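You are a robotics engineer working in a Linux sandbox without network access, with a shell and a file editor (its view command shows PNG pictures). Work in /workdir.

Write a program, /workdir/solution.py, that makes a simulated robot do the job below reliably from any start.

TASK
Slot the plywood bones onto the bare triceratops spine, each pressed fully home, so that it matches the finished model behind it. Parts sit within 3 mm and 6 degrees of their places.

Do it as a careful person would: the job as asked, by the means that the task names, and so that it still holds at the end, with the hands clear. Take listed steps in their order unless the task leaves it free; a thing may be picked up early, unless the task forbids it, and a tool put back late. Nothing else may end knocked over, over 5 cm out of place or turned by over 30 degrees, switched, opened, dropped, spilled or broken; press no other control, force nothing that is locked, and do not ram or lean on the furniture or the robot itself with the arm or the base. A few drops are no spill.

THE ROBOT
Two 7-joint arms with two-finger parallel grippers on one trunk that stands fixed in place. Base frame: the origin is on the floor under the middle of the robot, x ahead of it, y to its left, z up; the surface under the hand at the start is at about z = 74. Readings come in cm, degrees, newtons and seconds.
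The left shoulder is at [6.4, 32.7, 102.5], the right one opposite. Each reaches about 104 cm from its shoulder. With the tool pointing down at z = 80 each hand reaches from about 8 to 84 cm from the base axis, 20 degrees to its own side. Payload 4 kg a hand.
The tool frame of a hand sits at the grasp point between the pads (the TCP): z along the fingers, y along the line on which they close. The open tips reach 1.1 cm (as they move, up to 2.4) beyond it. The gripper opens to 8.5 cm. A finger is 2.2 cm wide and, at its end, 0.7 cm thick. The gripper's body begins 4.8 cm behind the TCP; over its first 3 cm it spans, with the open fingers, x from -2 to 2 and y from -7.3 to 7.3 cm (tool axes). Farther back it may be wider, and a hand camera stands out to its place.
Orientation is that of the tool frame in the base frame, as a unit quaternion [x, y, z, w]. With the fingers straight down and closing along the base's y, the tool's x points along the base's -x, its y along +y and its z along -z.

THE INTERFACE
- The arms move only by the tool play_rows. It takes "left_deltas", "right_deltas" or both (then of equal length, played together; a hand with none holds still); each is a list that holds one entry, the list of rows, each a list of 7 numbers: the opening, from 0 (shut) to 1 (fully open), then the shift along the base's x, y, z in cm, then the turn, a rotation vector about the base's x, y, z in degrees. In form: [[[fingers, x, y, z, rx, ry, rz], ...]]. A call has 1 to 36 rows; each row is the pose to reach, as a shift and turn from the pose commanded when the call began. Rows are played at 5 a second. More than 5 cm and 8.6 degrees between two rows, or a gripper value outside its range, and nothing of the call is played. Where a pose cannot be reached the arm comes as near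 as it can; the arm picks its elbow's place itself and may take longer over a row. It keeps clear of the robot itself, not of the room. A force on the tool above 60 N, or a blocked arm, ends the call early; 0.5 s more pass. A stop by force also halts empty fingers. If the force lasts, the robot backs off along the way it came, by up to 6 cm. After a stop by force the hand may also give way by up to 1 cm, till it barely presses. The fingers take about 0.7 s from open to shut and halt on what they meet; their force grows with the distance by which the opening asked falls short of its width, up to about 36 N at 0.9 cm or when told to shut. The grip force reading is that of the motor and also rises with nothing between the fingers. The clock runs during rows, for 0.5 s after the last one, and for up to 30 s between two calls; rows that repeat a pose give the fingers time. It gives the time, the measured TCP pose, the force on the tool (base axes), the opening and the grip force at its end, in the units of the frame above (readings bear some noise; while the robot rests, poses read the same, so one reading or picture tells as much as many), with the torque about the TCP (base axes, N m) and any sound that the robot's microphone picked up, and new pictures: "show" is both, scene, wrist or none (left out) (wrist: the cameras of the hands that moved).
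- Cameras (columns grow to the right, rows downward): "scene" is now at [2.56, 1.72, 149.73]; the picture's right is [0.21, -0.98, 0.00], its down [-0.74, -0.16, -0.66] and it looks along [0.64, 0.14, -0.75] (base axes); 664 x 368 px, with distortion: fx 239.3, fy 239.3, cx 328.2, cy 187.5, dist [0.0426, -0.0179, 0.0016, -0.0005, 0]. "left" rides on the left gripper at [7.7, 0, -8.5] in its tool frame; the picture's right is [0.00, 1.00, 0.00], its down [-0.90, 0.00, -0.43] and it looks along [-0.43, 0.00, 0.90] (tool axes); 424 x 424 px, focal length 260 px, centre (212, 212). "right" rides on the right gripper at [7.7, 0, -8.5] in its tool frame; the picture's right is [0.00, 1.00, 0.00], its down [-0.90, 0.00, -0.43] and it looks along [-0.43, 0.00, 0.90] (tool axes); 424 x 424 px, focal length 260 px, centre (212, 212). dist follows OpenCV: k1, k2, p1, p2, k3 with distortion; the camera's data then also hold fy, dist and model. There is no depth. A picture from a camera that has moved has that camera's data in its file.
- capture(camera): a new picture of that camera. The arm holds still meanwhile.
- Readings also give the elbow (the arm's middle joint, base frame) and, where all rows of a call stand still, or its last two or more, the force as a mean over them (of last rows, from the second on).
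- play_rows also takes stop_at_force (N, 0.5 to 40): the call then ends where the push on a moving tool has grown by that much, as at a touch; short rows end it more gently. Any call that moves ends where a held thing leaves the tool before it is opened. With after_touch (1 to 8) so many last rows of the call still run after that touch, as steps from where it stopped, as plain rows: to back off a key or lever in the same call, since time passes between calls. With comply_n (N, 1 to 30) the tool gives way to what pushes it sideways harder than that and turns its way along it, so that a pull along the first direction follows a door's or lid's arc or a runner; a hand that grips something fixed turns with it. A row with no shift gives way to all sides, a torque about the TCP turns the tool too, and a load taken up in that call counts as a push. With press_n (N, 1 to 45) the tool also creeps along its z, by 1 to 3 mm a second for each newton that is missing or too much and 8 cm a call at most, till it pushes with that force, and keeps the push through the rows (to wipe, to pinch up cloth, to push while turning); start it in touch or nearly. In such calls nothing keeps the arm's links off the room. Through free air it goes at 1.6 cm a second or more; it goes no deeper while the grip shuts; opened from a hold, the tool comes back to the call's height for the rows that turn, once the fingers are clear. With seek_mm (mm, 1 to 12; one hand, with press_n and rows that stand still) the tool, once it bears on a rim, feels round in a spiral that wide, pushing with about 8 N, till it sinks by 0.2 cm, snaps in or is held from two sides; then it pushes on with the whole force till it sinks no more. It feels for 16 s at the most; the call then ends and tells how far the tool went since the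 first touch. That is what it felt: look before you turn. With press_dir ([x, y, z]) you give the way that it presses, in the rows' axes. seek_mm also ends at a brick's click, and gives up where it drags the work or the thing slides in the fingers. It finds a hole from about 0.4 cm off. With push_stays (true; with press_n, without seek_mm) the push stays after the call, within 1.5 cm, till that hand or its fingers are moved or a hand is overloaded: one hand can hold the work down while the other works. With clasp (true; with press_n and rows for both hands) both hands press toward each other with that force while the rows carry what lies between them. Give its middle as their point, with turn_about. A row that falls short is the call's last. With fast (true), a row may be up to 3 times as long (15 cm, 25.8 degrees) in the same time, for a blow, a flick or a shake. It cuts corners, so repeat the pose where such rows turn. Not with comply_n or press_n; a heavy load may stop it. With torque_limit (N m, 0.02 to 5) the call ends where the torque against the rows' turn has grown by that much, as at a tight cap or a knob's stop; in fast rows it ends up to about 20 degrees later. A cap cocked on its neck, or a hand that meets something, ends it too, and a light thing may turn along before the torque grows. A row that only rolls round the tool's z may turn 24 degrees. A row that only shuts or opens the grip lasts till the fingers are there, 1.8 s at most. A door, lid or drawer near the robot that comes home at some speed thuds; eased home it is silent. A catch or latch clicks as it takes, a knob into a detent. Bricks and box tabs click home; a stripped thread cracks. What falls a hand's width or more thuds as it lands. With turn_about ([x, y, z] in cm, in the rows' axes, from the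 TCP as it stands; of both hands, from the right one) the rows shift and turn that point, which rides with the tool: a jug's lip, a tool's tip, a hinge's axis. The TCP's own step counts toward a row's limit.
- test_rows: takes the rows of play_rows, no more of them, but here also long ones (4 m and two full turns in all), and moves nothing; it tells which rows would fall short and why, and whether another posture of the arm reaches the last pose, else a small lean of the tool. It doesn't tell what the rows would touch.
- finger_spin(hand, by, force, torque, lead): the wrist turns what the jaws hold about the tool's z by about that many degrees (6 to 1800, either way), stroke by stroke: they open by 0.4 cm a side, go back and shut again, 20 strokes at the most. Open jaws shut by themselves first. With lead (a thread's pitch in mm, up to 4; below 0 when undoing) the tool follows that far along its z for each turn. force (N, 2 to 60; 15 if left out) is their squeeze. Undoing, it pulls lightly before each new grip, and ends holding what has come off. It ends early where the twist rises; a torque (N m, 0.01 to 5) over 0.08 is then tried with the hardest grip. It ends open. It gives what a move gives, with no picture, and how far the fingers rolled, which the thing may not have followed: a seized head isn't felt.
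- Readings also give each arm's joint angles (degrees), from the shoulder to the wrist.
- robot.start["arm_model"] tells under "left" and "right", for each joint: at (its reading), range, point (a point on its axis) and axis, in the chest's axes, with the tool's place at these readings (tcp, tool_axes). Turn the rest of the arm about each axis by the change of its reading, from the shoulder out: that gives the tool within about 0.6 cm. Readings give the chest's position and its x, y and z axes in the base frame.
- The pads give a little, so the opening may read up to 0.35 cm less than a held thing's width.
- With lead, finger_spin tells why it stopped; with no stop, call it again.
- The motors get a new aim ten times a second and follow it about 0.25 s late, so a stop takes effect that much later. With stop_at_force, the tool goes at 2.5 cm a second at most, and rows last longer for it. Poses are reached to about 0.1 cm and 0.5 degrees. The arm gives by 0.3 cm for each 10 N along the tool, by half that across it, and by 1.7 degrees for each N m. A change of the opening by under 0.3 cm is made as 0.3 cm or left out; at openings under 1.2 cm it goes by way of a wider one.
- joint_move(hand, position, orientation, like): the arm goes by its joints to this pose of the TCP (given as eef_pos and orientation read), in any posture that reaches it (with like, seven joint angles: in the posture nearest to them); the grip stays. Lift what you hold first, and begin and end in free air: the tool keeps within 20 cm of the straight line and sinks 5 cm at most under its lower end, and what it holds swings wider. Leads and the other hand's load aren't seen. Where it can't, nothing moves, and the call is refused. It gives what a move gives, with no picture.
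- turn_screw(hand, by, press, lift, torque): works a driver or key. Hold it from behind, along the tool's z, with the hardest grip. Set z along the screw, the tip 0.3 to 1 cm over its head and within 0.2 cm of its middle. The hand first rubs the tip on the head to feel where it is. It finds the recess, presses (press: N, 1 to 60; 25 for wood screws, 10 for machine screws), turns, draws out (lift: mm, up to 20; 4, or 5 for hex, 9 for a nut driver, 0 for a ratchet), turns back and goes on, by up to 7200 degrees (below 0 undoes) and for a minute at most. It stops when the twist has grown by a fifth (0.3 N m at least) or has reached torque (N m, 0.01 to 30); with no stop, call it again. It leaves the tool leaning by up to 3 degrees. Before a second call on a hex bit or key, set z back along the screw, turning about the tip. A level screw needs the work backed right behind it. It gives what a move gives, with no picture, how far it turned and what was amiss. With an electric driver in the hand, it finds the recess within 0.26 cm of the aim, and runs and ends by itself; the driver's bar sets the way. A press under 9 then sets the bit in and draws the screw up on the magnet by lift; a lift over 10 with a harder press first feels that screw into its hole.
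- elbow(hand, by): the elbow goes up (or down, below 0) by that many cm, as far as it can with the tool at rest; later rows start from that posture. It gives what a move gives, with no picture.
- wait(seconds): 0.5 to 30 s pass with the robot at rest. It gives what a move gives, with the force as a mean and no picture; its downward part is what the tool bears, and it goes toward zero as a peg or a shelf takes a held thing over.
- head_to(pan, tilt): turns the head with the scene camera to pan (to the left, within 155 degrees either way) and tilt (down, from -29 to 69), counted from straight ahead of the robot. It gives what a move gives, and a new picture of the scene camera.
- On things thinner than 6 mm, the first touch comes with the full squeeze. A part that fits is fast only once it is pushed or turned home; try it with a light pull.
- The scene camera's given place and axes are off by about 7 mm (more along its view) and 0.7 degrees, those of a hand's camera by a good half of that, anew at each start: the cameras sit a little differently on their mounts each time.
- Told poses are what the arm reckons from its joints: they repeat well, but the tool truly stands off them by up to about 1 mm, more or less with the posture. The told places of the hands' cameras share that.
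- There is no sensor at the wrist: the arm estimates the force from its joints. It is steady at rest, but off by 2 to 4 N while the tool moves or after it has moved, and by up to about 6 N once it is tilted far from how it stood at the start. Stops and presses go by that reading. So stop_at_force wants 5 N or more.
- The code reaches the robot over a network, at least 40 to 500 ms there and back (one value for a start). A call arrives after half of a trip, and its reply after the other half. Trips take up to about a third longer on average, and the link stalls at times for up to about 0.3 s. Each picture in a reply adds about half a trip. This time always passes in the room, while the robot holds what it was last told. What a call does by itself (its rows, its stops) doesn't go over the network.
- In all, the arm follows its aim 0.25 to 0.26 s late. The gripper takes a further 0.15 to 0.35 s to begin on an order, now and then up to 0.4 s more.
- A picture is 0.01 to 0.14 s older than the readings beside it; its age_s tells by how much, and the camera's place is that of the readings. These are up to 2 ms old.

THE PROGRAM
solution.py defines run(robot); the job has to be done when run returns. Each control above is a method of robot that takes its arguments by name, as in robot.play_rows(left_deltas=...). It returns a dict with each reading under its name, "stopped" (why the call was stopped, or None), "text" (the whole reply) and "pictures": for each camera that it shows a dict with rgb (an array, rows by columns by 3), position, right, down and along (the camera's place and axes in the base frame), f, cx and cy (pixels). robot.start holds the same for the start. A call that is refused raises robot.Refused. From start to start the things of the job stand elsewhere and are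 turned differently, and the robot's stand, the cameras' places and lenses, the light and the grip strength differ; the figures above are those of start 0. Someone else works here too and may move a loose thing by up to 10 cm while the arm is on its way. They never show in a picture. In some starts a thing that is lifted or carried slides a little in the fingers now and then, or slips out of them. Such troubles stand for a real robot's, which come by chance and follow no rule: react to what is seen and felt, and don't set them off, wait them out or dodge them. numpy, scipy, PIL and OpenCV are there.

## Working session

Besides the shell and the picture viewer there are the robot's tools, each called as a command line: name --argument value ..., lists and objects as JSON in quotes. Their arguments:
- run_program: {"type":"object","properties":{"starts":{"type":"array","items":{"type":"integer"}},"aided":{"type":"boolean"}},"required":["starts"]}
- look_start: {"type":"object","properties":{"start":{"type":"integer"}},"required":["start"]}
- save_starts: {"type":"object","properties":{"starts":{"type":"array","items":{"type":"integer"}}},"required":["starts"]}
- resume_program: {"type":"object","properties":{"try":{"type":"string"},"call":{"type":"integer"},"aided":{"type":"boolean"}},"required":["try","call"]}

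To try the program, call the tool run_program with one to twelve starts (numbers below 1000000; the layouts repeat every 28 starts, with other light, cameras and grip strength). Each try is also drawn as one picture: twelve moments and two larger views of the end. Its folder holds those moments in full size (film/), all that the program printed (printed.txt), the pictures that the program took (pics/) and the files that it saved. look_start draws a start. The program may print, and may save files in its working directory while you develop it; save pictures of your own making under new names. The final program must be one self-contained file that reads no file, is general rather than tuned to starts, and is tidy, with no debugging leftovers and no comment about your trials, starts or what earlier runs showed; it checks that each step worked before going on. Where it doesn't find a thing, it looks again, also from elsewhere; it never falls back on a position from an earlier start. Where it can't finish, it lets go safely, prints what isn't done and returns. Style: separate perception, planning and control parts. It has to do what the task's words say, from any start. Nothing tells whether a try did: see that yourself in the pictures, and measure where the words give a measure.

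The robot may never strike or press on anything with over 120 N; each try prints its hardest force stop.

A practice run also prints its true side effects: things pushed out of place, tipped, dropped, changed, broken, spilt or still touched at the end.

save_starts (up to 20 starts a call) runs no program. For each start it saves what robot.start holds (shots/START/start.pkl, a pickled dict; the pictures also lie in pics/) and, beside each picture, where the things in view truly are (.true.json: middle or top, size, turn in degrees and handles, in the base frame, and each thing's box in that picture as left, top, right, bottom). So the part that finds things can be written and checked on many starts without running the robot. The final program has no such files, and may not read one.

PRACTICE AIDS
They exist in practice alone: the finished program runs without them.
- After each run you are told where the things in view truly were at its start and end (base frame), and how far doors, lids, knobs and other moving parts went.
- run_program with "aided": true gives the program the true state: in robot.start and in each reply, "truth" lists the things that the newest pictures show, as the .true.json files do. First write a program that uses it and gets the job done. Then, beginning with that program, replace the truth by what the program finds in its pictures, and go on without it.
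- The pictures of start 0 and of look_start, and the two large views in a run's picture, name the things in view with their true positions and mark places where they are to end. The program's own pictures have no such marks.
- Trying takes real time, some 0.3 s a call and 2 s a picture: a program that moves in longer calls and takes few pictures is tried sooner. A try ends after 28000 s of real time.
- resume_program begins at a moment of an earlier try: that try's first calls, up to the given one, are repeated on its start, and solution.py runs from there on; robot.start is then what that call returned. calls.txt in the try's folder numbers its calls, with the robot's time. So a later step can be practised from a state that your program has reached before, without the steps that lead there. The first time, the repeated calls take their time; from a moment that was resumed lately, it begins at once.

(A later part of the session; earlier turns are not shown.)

View /workdir/v/o2.png

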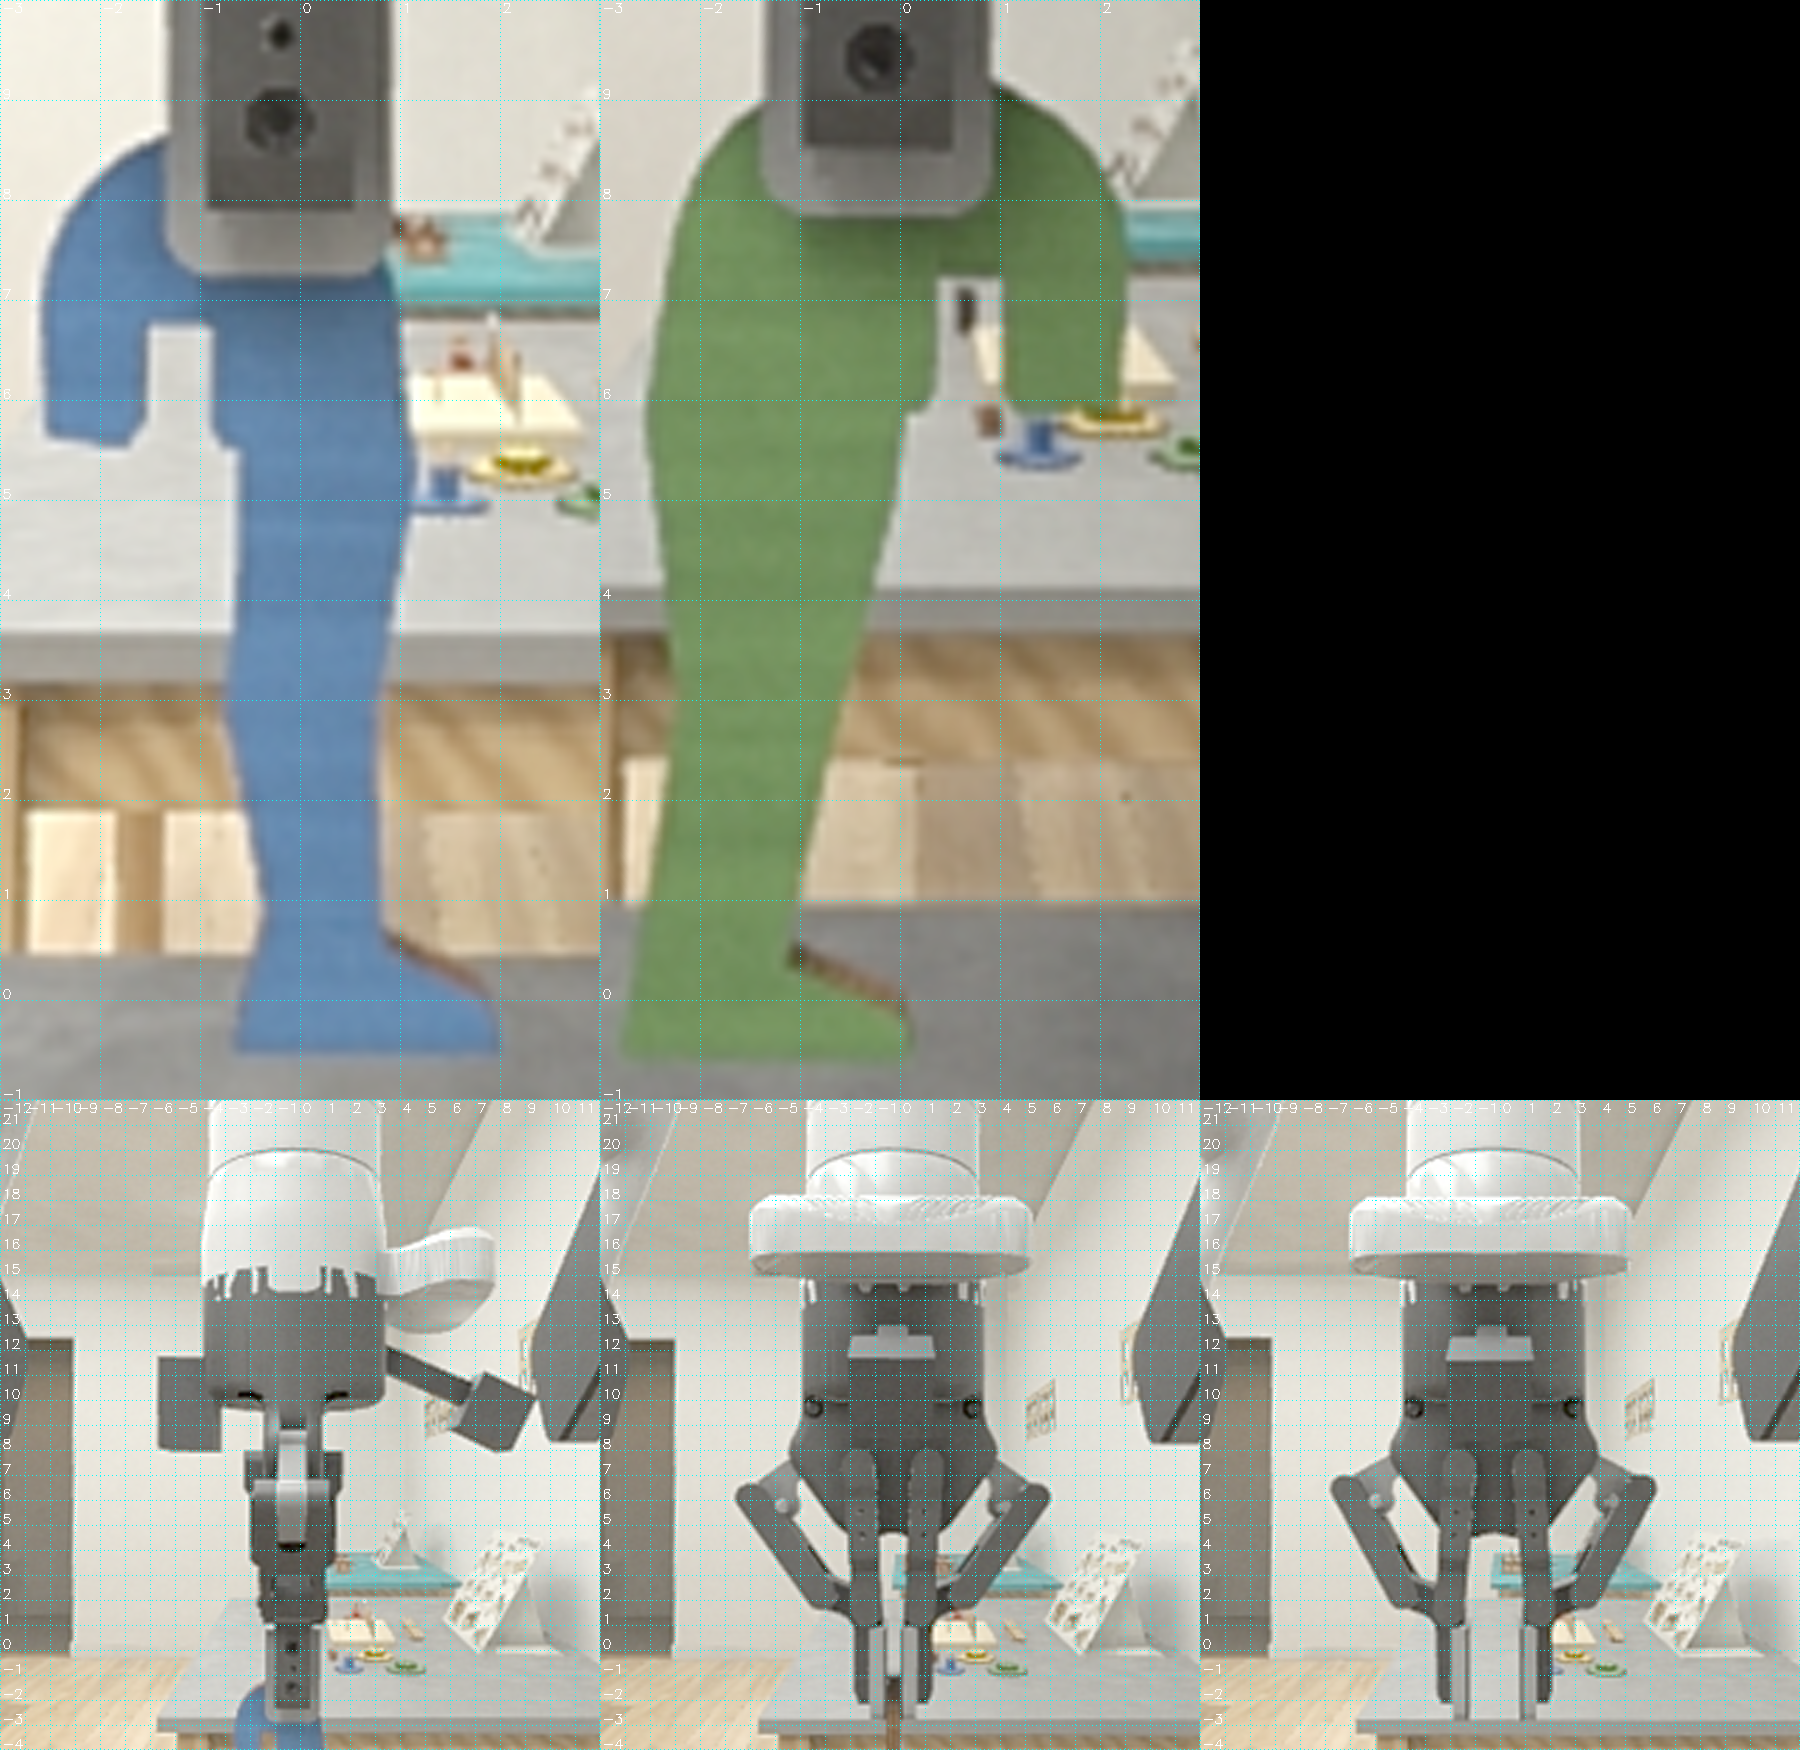

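```bash
cd /workdir; ls; ls dev runs shots | head -120; cat dev/base2.py; cat dev/vis0.py
```

```text
dev
pics
runs
shots
solution.py
start0
v
dev:
base.py
base2.py
ex1.py
ex2.py
ex3.py
ex4.py
g1.pkl
g1.py
g2.py
g3.py
g4.py
g5.py
g6.py
g7.py
lay.py
mont.py
reach.py
show.py
truth.py
vis0.py

runs:
002_start1
004_start9
005_start9
006_start12
007_start12

shots:
0
1
10
11
12
13
14
15
16
17
18
19
2
20
21
22
23
24
25
26
27
3
4
5
6
7
8
9
import pickle, numpy as np, cv2
from scipy.spatial.transform import Rotation as Rot
np.set_printoptions(suppress=True,linewidth=200,precision=2)
CAM_P=np.array([7.68,0,-8.45]); a_=np.radians(25.48)
CAM_R=np.array([[0,1,0],[-np.cos(a_),0,-np.sin(a_)],[-np.sin(a_),0,np.cos(a_)]]).T
SH={'left':np.array([6.2,33,102.5]),'right':np.array([6.2,-33,102.5])}
def Rz(a): return Rot.from_euler('z',a,degrees=True).as_matrix()
def Ry(a): return Rot.from_euler('y',a,degrees=True).as_matrix()
DOWN=np.diag([1.,-1,-1])
def down(yaw,tilt=0): return Rz(yaw)@Ry(tilt)@DOWN
def wrap(a): return (a+180)%360-180
def view_pose(target,az,el,dist,flip=False):
    az,el=np.radians([az,el])
    al=np.array([np.cos(az)*np.cos(el),np.sin(az)*np.cos(el),-np.sin(el)])
    r=np.array([np.sin(az),-np.cos(az),0.])
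    if flip: r=-r
    d=np.cross(al,r)
    R=np.array([r,d,al]).T@CAM_R.T
    return np.array(target)-al*dist-R@CAM_P,R
def split(R):
    z=R[:,2]; ax=np.cross([0,0,-1.],z); s=np.linalg.norm(ax)
    lean=ax/max(s,1e-9)*np.degrees(np.arctan2(s,-z[2]))
    U=Rot.from_rotvec(-lean,degrees=True).as_matrix()@R
    return np.degrees(np.arctan2(U[1,0],U[0,0])),lean
def heading(h,p,R):
    w=p-31*R[:,2]-SH[h]; return np.degrees(np.arctan2(w[1],w[0]))
class Rig:
    def __init__(s,robot):
        s.r=robot; s.last=robot.start; s.shots=[]; s.g={'left':1.,'right':1.}
    def pose(s,h):
        return np.array(s.last[h+'_eef_pos']),Rot.from_quat(s.last[h+'_orientation']).as_matrix()
    def log(s,h,tag):
        L=s.last; print(tag,h,'t',L['t'],L[h+'_eef_pos'],'F',L[h+'_contact_force'],'gap',L[h+'_finger_gap'],L[h+'_grasp_force'],np.round(L[h+'_joint angles']).astype(int).tolist(),L['stopped'] or '',[l for l in L['text'].split('\n') if 'sound' in l or 'heard' in l])
    def jm(s,h,p,R,**k):
        try:
            s.last=s.r.joint_move(hand=h,position=[float(x) for x in p],orientation=[float(x) for x in Rot.from_matrix(R).as_quat()],**k)
            return True
        except s.r.Refused as e:
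            print('refused',e); return False
    def rows(s,h,rows,**k):
        s.last=s.r.play_rows(**{h+'_deltas':[[[float(x) for x in r] for r in rows]]},**k); return s.last
    def go(s,h,p,R,g=None,step=3.5,astep=8.,**k):
        if g is not None: s.g[h]=g
        p=np.array(p,float)
        p0,R0=s.pose(h); y0,l0=split(R0); y1,l1=split(R)
        j7=s.last[h+'_joint angles'][6]
        dy=wrap(y1-y0); dh=wrap(heading(h,p,R)-heading(h,p0,R0))
        sg=1 if h=='right' else -1
        pred=j7+sg*(dy-dh)
        if abs(pred)>180: dy-=sg*360*np.sign(pred)
        n=int(max(np.ceil(np.linalg.norm(p-p0)/step),np.ceil((np.hypot(dy,np.linalg.norm(l1-l0))*1.1)/astep),1))
        P=[(p0+(p-p0)*i/n,Rot.from_rotvec(l0+(l1-l0)*i/n,degrees=True).as_matrix()@down(y0+dy*i/n)) for i in range(1,n+1)]
        while P:
            c,P=P[:20],P[20:]
            s.rows(h,[[s.g[h],*(a-p0),*Rot.from_matrix(b@R0.T).as_rotvec(degrees=True)] for a,b in c],**k)
            p0,R0=c[-1]
            if s.last['stopped']: break
    def grip(s,h,g):
        s.g[h]=g; s.rows(h,[[g,0,0,0,0,0,0]]*3)
    def shot(s,h,tag):
        o=s.r.capture(camera=h)
        s.shots.append(dict(tag=tag,hand=h,pic=o['pictures'][h],truth=o.get('truth'),last={k:v for k,v in s.last.items() if k not in('pictures','truth')}))
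        pickle.dump(s.shots,open('shots.pkl','wb'))
        return o
import numpy as np, cv2
from scipy.spatial.transform import Rotation as Rot

def pose(p=(0,0,0),R=None,yaw=0.):
    T=np.eye(4); T[:3,3]=p
    T[:3,:3]=Rot.from_euler('z',yaw,degrees=True).as_matrix() if R is None else R
    return T
def inv(T):
    return pose(-T[:3,:3].T@T[:3,3],T[:3,:3].T)
def apply(T,P): return np.asarray(P,float)@T[:3,:3].T+T[:3,3]
def twist(d): return pose(d[:3],Rot.from_rotvec(d[3:],degrees=True).as_matrix())
def difference(A,B):
    D=inv(A)@B
    return np.r_[D[:3,3],Rot.from_matrix(D[:3,:3]).as_rotvec(degrees=True)]
class Link:
    def __init__(s,T): s.T=np.array(T,float)
def world(chain):
    T=np.eye(4)
    for l in chain: T=T@l.T
    return T
class Plate:
    def __init__(s,outline,thick,kind='ply'):
        o=np.array(outline,float)
        n=np.roll(o,-1,0)
        if np.sum(o[:,0]*n[:,1]-o[:,1]*n[:,0])<0: o=o[::-1]
        s.outline=o; s.thick=thick; s.kind=kind
        e=np.roll(o,-1,0)-o; e/=np.linalg.norm(e,axis=1)[:,None]
        s.normals=np.vstack([np.c_[e[:,1],0*e[:,0],-e[:,0]],[0,-1,0],[0,1,0]])
        s.points=np.vstack([np.c_[o[:,0],np.full(len(o),y),o[:,1]] for y in (-thick/2,thick/2)])
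        N=len(o); i=np.arange(N); j=(i+1)%N
        s.quads=np.c_[i,j,j+N,i+N]
        s.anchor=np.r_[i,0,N]
def board(l,w,h): return Plate([(-l/2,0),(l/2,0),(l/2,h),(-l/2,h)],w,'board')
class View:
    def __init__(s,pic,mount):
        s.rgb=pic['rgb'].astype(np.float32); s.f=pic['f']; s.c=np.array([pic['cx'],pic['cy']])-0.5
        R=np.array([pic['right'],pic['down'],pic['along']]).T
        s.link=Link(pose(pic['position'],Rot.from_matrix(R).as_matrix()))
        s.chain=[s.link,mount]; s.things=[]
        s.mask=np.ones(s.rgb.shape[:2],np.uint8)
    def project(s,P):
        X=apply(inv(world(s.chain)),P)
        return X[...,:2]/X[...,2:]*s.f+s.c
SS=3
def render(v):
    h,w=v.rgb.shape[:2]; H,W=h*SS,w*SS
    near=np.zeros((H,W),np.float32); label=np.zeros((H,W),np.uint8)
    C=inv(world(v.chain)); f=v.f*SS; c=(v.c+.5)*SS-.5
    for k,(sh,ch) in enumerate(v.things):
        T=C@world(ch); X=apply(T,sh.points)
        if X[:,2].min()<1: continue
        uv=X[:,:2]/X[:,2:]*f+c
        lo=np.maximum(np.floor(uv.min(0)),0).astype(int); hi=np.minimum(np.ceil(uv.max(0))+1,[W,H]).astype(int)
        if (hi<=lo).any(): continue
        n=sh.normals@T[:3,:3].T; d=(n*X[sh.anchor]).sum(1); N=len(sh.quads)
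        ids=np.full((hi-lo)[::-1],N+2,np.uint8); pts=np.round((uv-lo)*16).astype(np.int32)
        dist=np.linalg.norm(X[sh.quads].mean(1),axis=1)
        for i in np.argsort(-dist):
            if d[i]<0: cv2.fillConvexPoly(ids,pts[sh.quads[i]],int(i),8,4)
        for i in (0,1):
            if d[N+i]<0: cv2.fillPoly(ids,[pts[i*N:i*N+N]],N+i,8,4)
        co=np.vstack([n/np.minimum(d,-1e-3)[:,None],[0,0,0]]).astype(np.float32)
        iz=1/X[:,2]
        zl=np.r_[iz[sh.quads].min(1),iz.min(),iz.min(),0].astype(np.float32); zh=np.r_[iz[sh.quads].max(1),iz.max(),iz.max(),0].astype(np.float32)
        x=((np.arange(lo[0],hi[0])-c[0])/f).astype(np.float32); y=((np.arange(lo[1],hi[1])-c[1])/f).astype(np.float32)[:,None]
        def tab(a): return cv2.LUT(ids,np.resize(a,256))
        z=np.clip(tab(co[:,0])*x+tab(co[:,1])*y+tab(co[:,2]),tab(zl),tab(zh))
        sl=np.s_[lo[1]:hi[1],lo[0]:hi[0]]
        m=z>near[sl]
        cls=np.r_[np.arange(N)%4 if sh.kind=='board' else np.zeros(N,int),4,4,0]+1+5*k
        np.copyto(near[sl],z,where=m); np.copyto(label[sl],tab(cls.astype(np.uint8)),where=m)
    return label,near
def paint(v,label,win=9):
    h,w=v.rgb.shape[:2]
    out=np.zeros_like(v.rgb)
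    l=label[1::SS,1::SS]
    tops=[5*k+3 for k,(sh,_) in enumerate(v.things) if sh.kind=='board']
    mt=np.isin(l,tops)&(v.mask>0)
    wood=np.median(v.rgb[mt],0) if mt.sum()>50 else np.array([200,150,90.])
    for k in np.flatnonzero(np.bincount(label[::SS,::SS].ravel())):
        m=cv2.compare(label,int(k),cv2.CMP_EQ)
        x,y,a,b=cv2.boundingRect(m)
        x0,y0,x1,y1=max(x//SS-3,0),max(y//SS-3,0),min((x+a)//SS+4,w),min((y+b)//SS+4,h)
        cov=cv2.resize(m[y0*SS:y1*SS,x0*SS:x1*SS],(x1-x0,y1-y0),interpolation=cv2.INTER_AREA).astype(np.float32)/255
        cov=cv2.GaussianBlur(cov,(0,0),0.7)
        real=v.rgb[y0:y1,x0:x1]
        if k and win>20:
            kind=v.things[(k-1)//5][0].kind
            if kind=='board' and k not in tops: out[y0:y1,x0:x1]+=cov[...,None]*wood*0.75; continue
            if kind=='ply' and k%5: out[y0:y1,x0:x1]+=cov[...,None]*wood*[.6,.48,.45]; continue
        wt=cov**8*v.mask[y0:y1,x0:x1]+1e-9
        mean=(real*wt[...,None]).sum((0,1))/wt.sum()
        num=cv2.blur(real*wt[...,None],(win,win)); den=cv2.blur(wt,(win,win))[...,None]
        out[y0:y1,x0:x1]+=cov[...,None]*(num+0.02*mean)/(den+0.02)
    return out
def match(v,reach):
    label,near=render(v)
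    syn=paint(v,label,6*reach+1)
    l=label[1::SS,1::SS]; k3=np.ones((3,3),np.uint8)
    edge=(cv2.dilate(l,k3)!=cv2.erode(l,k3))&(v.mask>0)
    gx,gy=cv2.Sobel(syn,cv2.CV_32F,1,0)/8,cv2.Sobel(syn,cv2.CV_32F,0,1)/8
    a,b,c=(gx*gx).sum(2),(gx*gy).sum(2),(gy*gy).sum(2)
    mag=np.sqrt(a+c)
    ys,xs=np.nonzero(edge&(mag>3))
    ang=.5*np.arctan2(2*b[ys,xs],(a-c)[ys,xs]); n=np.c_[np.cos(ang),np.sin(ang)].astype(np.float32)
    p=np.c_[xs,ys].astype(np.float32)
    def samp(im,t):
        q=p[:,None]+n[:,None]*np.array(t,np.float32)[None,:,None]
        return cv2.remap(im,q[...,0],q[...,1],cv2.INTER_LINEAR,borderMode=cv2.BORDER_REPLICATE)
    if len(p)==0: return None
    m3=samp(mag,[-1,0,1]); keep=(m3[:,1]>=m3[:,0])&(m3[:,1]>m3[:,2])
    p,n,xs,ys=p[keep],n[keep],xs[keep],ys[keep]
    step=max(0.5,reach/6); K=5; m=int(round(reach/step))
    def soft(im): return cv2.GaussianBlur(im,(0,0),step) if step>0.5 else im
    tpl=samp(soft(syn),np.arange(-K,K+1)*step); tpl-=tpl.mean(1,keepdims=True)
    real=samp(soft(v.rgb),np.arange(-K-m,K+m+1)*step)
    win=np.lib.stride_tricks.sliding_window_view(real,2*K+1,axis=1); win=win-win.mean(-1,keepdims=True)
    e=(tpl**2).sum((1,2))[:,None]+1; ew=(win**2).sum((2,3))+1
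    gain=np.clip(np.sqrt(ew/e),0.6,1.7)
    sc=2*np.einsum('nsck,nkc->ns',win,tpl)/(ew/gain+e*gain)
    i=sc.argmax(1); r=np.arange(len(i)); ok=(i>0)&(i<2*m); i=np.clip(i,1,2*m-1)
    s0,s1,s2=sc[r,i-1],sc[r,i],sc[r,i+1]
    off=step*(i-m+np.clip(.5*(s2-s0)/np.maximum(2*s1-s0-s2,1e-6),-.5,.5))
    e=np.minimum(e[:,0],ew[r,i])
    wt=ok*np.clip((s1-.7)/.25,0,1)*e/(e+3000)
    o=np.arange(-4,5,2); Y=np.clip(ys[:,None,None]*SS+1+o[:,None],0,near.shape[0]-1); Xx=np.clip(xs[:,None,None]*SS+1+o,0,near.shape[1]-1)
    z=near[Y,Xx].reshape(len(p),-1); j=z.argmax(1)
    owner=(label[Y,Xx].reshape(len(p),-1)[r,j].astype(int)-1)//5
    z=1/np.maximum(z[r,j],1e-3)
    P=apply(world(v.chain),np.c_[(p-v.c)/v.f,np.ones(len(p))]*z[:,None])
    out=[]
    for k,(sh,ch) in enumerate(v.things):
        m=(owner==k)
        if m.any(): out.append((v,k,apply(inv(world(ch)),P[m]),n[m],((p+n*off[:,None])*n).sum(1)[m],wt[m]))
    v.syn=syn
    return out
def fit(views,free,reaches=(8,6,4,3,2,2),verbose=False):
    links=list(free); start={l:l.T.copy() for l in links}
    sig=np.concatenate([np.maximum(free[l],1e-4) for l in links]); col={l:6*i for i,l in enumerate(links)}
    for reach in reaches:
        M=[m for v in views for m in (match(v,reach) or [])]
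        for it in range(4):
            H=np.diag(1/sig**2); g=np.concatenate([difference(start[l],l.T) for l in links])/sig**2
            allr=[];allw=[]
            for v,k,Q,n,aim,wt in M:
                ch=v.things[k][1]; P=apply(world(ch),Q); C=world(v.chain); X=apply(inv(C),P)
                xy=X[:,:2]/X[:,2:]; r=((xy*v.f+v.c)*n).sum(1)-aim
                G=(np.c_[n,-(n*xy).sum(1)]*v.f/X[:,2:])@C[:3,:3].T
                J=np.zeros((len(r),len(sig)))
                for sign,chain in ((1,ch),(-1,v.chain)):
                    T=np.eye(4)
                    for l in chain:
                        T=T@l.T
                        if l in col: J[:,col[l]:col[l]+6]+=sign*np.c_[G@T[:3,:3],np.radians(np.cross(P-T[:3,3],G))@T[:3,:3]]
                w=wt/(1+(r/(0.25*reach))**2)**2*0.1
                H+=J.T@(J*w[:,None]); g+=J.T@(w*r); allr.append(r); allw.append(wt)
            d=-np.linalg.solve(H,g)
            for l in links: l.T=l.T@twist(d[col[l]:col[l]+6])
        if verbose:
            r=np.concatenate(allr);w=np.concatenate(allw); print(reach,len(r),(w>.2).mean().round(2),np.median(abs(r[w>.2])).round(3))
    return M
def overlay(v,sc=3):
    label,_=render(v)
    im=cv2.resize(v.rgb.astype(np.uint8)[:,:,::-1],None,fx=SS,fy=SS,interpolation=cv2.INTER_CUBIC)
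    e=(label!=np.roll(label,1,0))|(label!=np.roll(label,1,1))
    im[e]=(255,255,0)
    return im
def rectify(v,T,y,xr,zr,res=0.02):
    x=np.arange(xr[0],xr[1],res); z=np.arange(zr[1],zr[0],-res)
    P=np.stack(np.broadcast_arrays(x[None],y,z[:,None]),-1)
    uv=v.project(apply(T,P)).astype(np.float32)
    return cv2.remap(v.rgb,uv[...,0],uv[...,1],cv2.INTER_CUBIC).clip(0,255).astype(np.uint8)
def openmask():
    m=np.ones((424,424),np.uint8)
    a=np.array([(0,335),(38,318),(80,250),(108,250),(122,275),(118,305),(85,375),(112,424),(0,424)])
    cv2.fillPoly(m,[a,np.c_[423-a[:,0],a[:,1]]],0); m[390:]=0
    return m
```

```bash
cd /workdir; cat dev/ex4.py; cat dev/truth.py; cat dev/reach.py; cat dev/g1.py; cat dev/show.py
```

```text
def run(robot):
    g=Rig(robot)
    T={}
    for t in robot.start['truth']: T.setdefault(t['name'],[]).append(t)
    h='left'
    g.go('right',[42,-30,105],down(0))
    g.go(h,[50,10,100],down(-45),0)
    aim=np.array([55,3,95.]); R=down(-45)
    def rd(tag):
        p,Rm=g.pose(h); print(tag,p-aim,Rot.from_matrix(Rm@R.T).as_rotvec(degrees=True),g.last[h+'_contact_force'],g.last['t'])
    p0,_=g.pose(h); print(p0)
    g.go(h,aim,R); rd('go')
    for i in range(4): g.last=robot.wait(seconds=0.5); rd('wait')
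    for d in [(0.05,0,0)]*4+[(-0.05,0,0)]*4+[(0,0.05,0)]*4+[(0,-0.05,0)]*4+[(0,0,-1),(0,0,1),(0,0,3),(0,0,-3),(3,0,0),(-3,0,0),(0,3,0),(0,-3,0),(0,-3,0),(0,3,0)]:
        aim=aim+d; g.rows(h,[[0,*d,0,0,0]]); rd(str(d))
        if np.abs(d).max()>.5: g.rows(h,[[0,0,0,0,0,0,0]]*2); rd('  still')
    g.rows(h,[[0,0,0,0,0,0,8*i] for i in range(1,12)]); R=Rz(88)@R; rd('turn')
    for i in range(3): g.last=robot.wait(seconds=0.5); rd('wait')
    g.rows(h,[[0,0,0,0,0,0,-8*i] for i in range(1,12)]); R=Rz(-88)@R; rd('turn')
    for i in range(3): g.last=robot.wait(seconds=0.5); rd('wait')
    g.go(h,[42,30,105],down(0),1)
    SHOW=np.array([42,-8,106.])
    h='right'; first=True
    for name in ('blue foreleg','green hind leg'):
        t=T[name][0]; p=np.r_[t['centre'][:2],t['foot_top_z'][1]+0.9]; a=t['yaw']
        if abs(wrap(a))>90: a+=180
        R=down(a)
        g.go(h,np.r_[p[:2],94],R,0.24); g.go(h,p+[0,0,3],R); g.go(h,p,R,step=1); g.log(h,'at '+name)
        g.grip(h,0); g.shot(h,name+' held')
        g.go(h,p+[0,0,2],R,step=.7); g.go(h,np.r_[p[:2],103],R)
        g.go(h,SHOW,down(0)); g.log(h,'show')
        g.go('left',*view_pose(SHOW+[0,0,-5],-90,12,21,True))
        g.shot('left',name+' face'); g.shot(h,name+' own')
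        if first:
            g.go('left',*view_pose(SHOW+[0,0,4],-90,5,30,True)); g.shot('left','gripper a')
            g.go(h,SHOW,down(90)); g.shot('left','gripper b'); g.go(h,SHOW,down(0)); first=False
        g.go(h,np.r_[p[:2],103],R); g.go(h,p+[0,0,3],R); g.go(h,p,R,step=.5); g.log(h,'back'); g.grip(h,.24); g.go(h,np.r_[p[:2],103],R)
    g.go('left',*view_pose(SHOW+[0,0,4],-90,5,30,True))
    g.go(h,SHOW,down(90)); g.shot('left','gripper c'); g.grip(h,1); g.shot('left','gripper d')
import json,glob,numpy as np
def layout(s):
    T={}
    for f in glob.glob(f'/workdir/shots/{s}/pics/*.true.json'):
        for t in json.load(open(f))['things']:
            L=T.setdefault(t['name'],[])
            if not any(np.allclose(t['centre'],u['centre'],atol=.2) for u in L): L.append(t)
    def cy(n): return np.array(T[n][0]['centre'][:2]),T[n][0]['yaw']
    def R(a): a=np.radians(a); return np.array([[np.cos(a),-np.sin(a)],[np.sin(a),np.cos(a)]])
    c,a=cy('dinosaur spine'); out={'spine':(c+R(a)@[0.575,0],a)}
    if 'bone holder' in T: out['bones']=cy('bone holder')
    else:
        c,a=cy('yellow shoulder bone'); a+=90; out['bones']=(c-R(a)@[4,0],a)
    if 'leg holder' in T: out['legs']=cy('leg holder')
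    else: out['legs']=(np.mean([t['centre'][:2] for n in ('blue foreleg','green hind leg') for t in T[n]],0),T['blue foreleg'][0]['yaw'])
    return out
import sys; sys.path.insert(0,'dev')
from truth import *
SH={'L':np.array([6.2,33,102.5]),'R':np.array([6.2,-33,102.5])}
def R(a): a=np.radians(a); return np.array([[np.cos(a),-np.sin(a)],[np.sin(a),np.cos(a)]])
def d(h,p,z,dirn,tilt):
    t=np.radians(tilt); w=np.r_[p+dirn*np.sin(t)*33,z+33*np.cos(t)]
    return np.linalg.norm(w-SH[h])
def need(h,p,z,dirn):
    for t in range(0,50,5):
        if min(d(h,p,z,dirn,t),d(h,p,z,dirn,-t))<72.3: return t
    return 99
for s in range(28):
    L=layout(s); c,a=L['spine']
    o=[]
    for h in 'LR':
        o.append([need(h,c+R(a)@[x,0],90.5,R(a)@[0,1]) for x in (-7,-4.2,-1.4,1.4,4.2,7.6)])
    b,ab=L['bones']
    pb=[[need(h,b+R(ab)@p,81,R(ab)@[1,0]) for p in ([4,4.4],[-5.5,4.4],[-4.8,-4.4],[4,0],[4.5,-4.4])] for h in 'LR']
    lg=[[need(h,c+R(a)@p,89,R(a)@[1,0]) for p in ([-8,3.5],[-8,-3.5],[5.5,3.5],[5.5,-3.5])] for h in 'R']
    l,al=L['legs']
    pl=[need('R',l+R(al)@p,85,R(al)@[1,0]) for p in ([4,2.5],[-4,2.5])]
    print(s,'place L',o[0],'R',o[1],'pick L',pb[0],'R',pb[1],'legs',lg[0],pl)
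import sys; sys.path.insert(0,'dev')
from vis0 import *
import pickle,time
S={s['tag']:s for s in pickle.load(open('runs/005_start9/shots.pkl','rb'))}
mL,mR=Link(np.eye(4)),Link(np.eye(4))
bh=Link(pose((57.1,30.8,74),yaw=-79)); lh=Link(pose((71,-27.9,74),yaw=-62))
def V(tags,m,things):
    o=[]
    for t in tags:
        v=View(S[t]['pic'],m); v.things=things; v.mask=openmask(); v.tag=t; o.append(v)
    return o
vb=V('b0 b1 b2 b3 b4 b5 b6 b7 b8 b11'.split(),mL,[(board(19,11.6,1.8),[bh])])
vl=V('l0 l1 l2 l3 l5'.split(),mR,[(board(16,7.8,1.8),[lh])])
for vs,m,h in ((vb,mL,bh),(vl,mR,lh)):
    fr={m:[.4,.4,.4,.5,.5,.5],h:[.3,.3,.05,.02,.02,1]}
    for v in vs: fr[v.link]=[.03]*3+[.05]*3
    t0={v:v.link.T.copy() for v in vs}
    t=time.time(); fit(vs,fr,(12,10,8,6,4,3,3,2,2,2),verbose=True); print(time.time()-t)
    print(difference(np.eye(4),m.T).round(3),difference(np.eye(4),h.T).round(3))
    for v in vs: print(v.tag,difference(t0[v],v.link.T).round(3))
cv2.imwrite('v/o.png',np.hstack([overlay(vb[1])[200:1000,200:1100],overlay(vl[1])[200:1000,200:1100]]))
pickle.dump((vb,vl,bh,lh,mL,mR),open('dev/g1.pkl','wb'))
import sys,pickle,cv2,numpy as np
S=pickle.load(open(sys.argv[1]+'/shots.pkl','rb'))
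tags=sys.argv[4:] 
sc=float(sys.argv[2]); nc=int(sys.argv[3])
ims=[]
for s in S:
    if tags and s['tag'] not in tags: continue
    im=cv2.resize(s['pic']['rgb'][:,:,::-1],None,fx=sc,fy=sc,interpolation=cv2.INTER_CUBIC)
    cv2.putText(im,s['tag'],(5,25),0,0.8,(0,0,255),2); ims.append(im)
while len(ims)%nc: ims.append(np.zeros_like(ims[0]))
cv2.imwrite('v/show.png',np.vstack([np.hstack(ims[i:i+nc]) for i in range(0,len(ims),nc)]))
```

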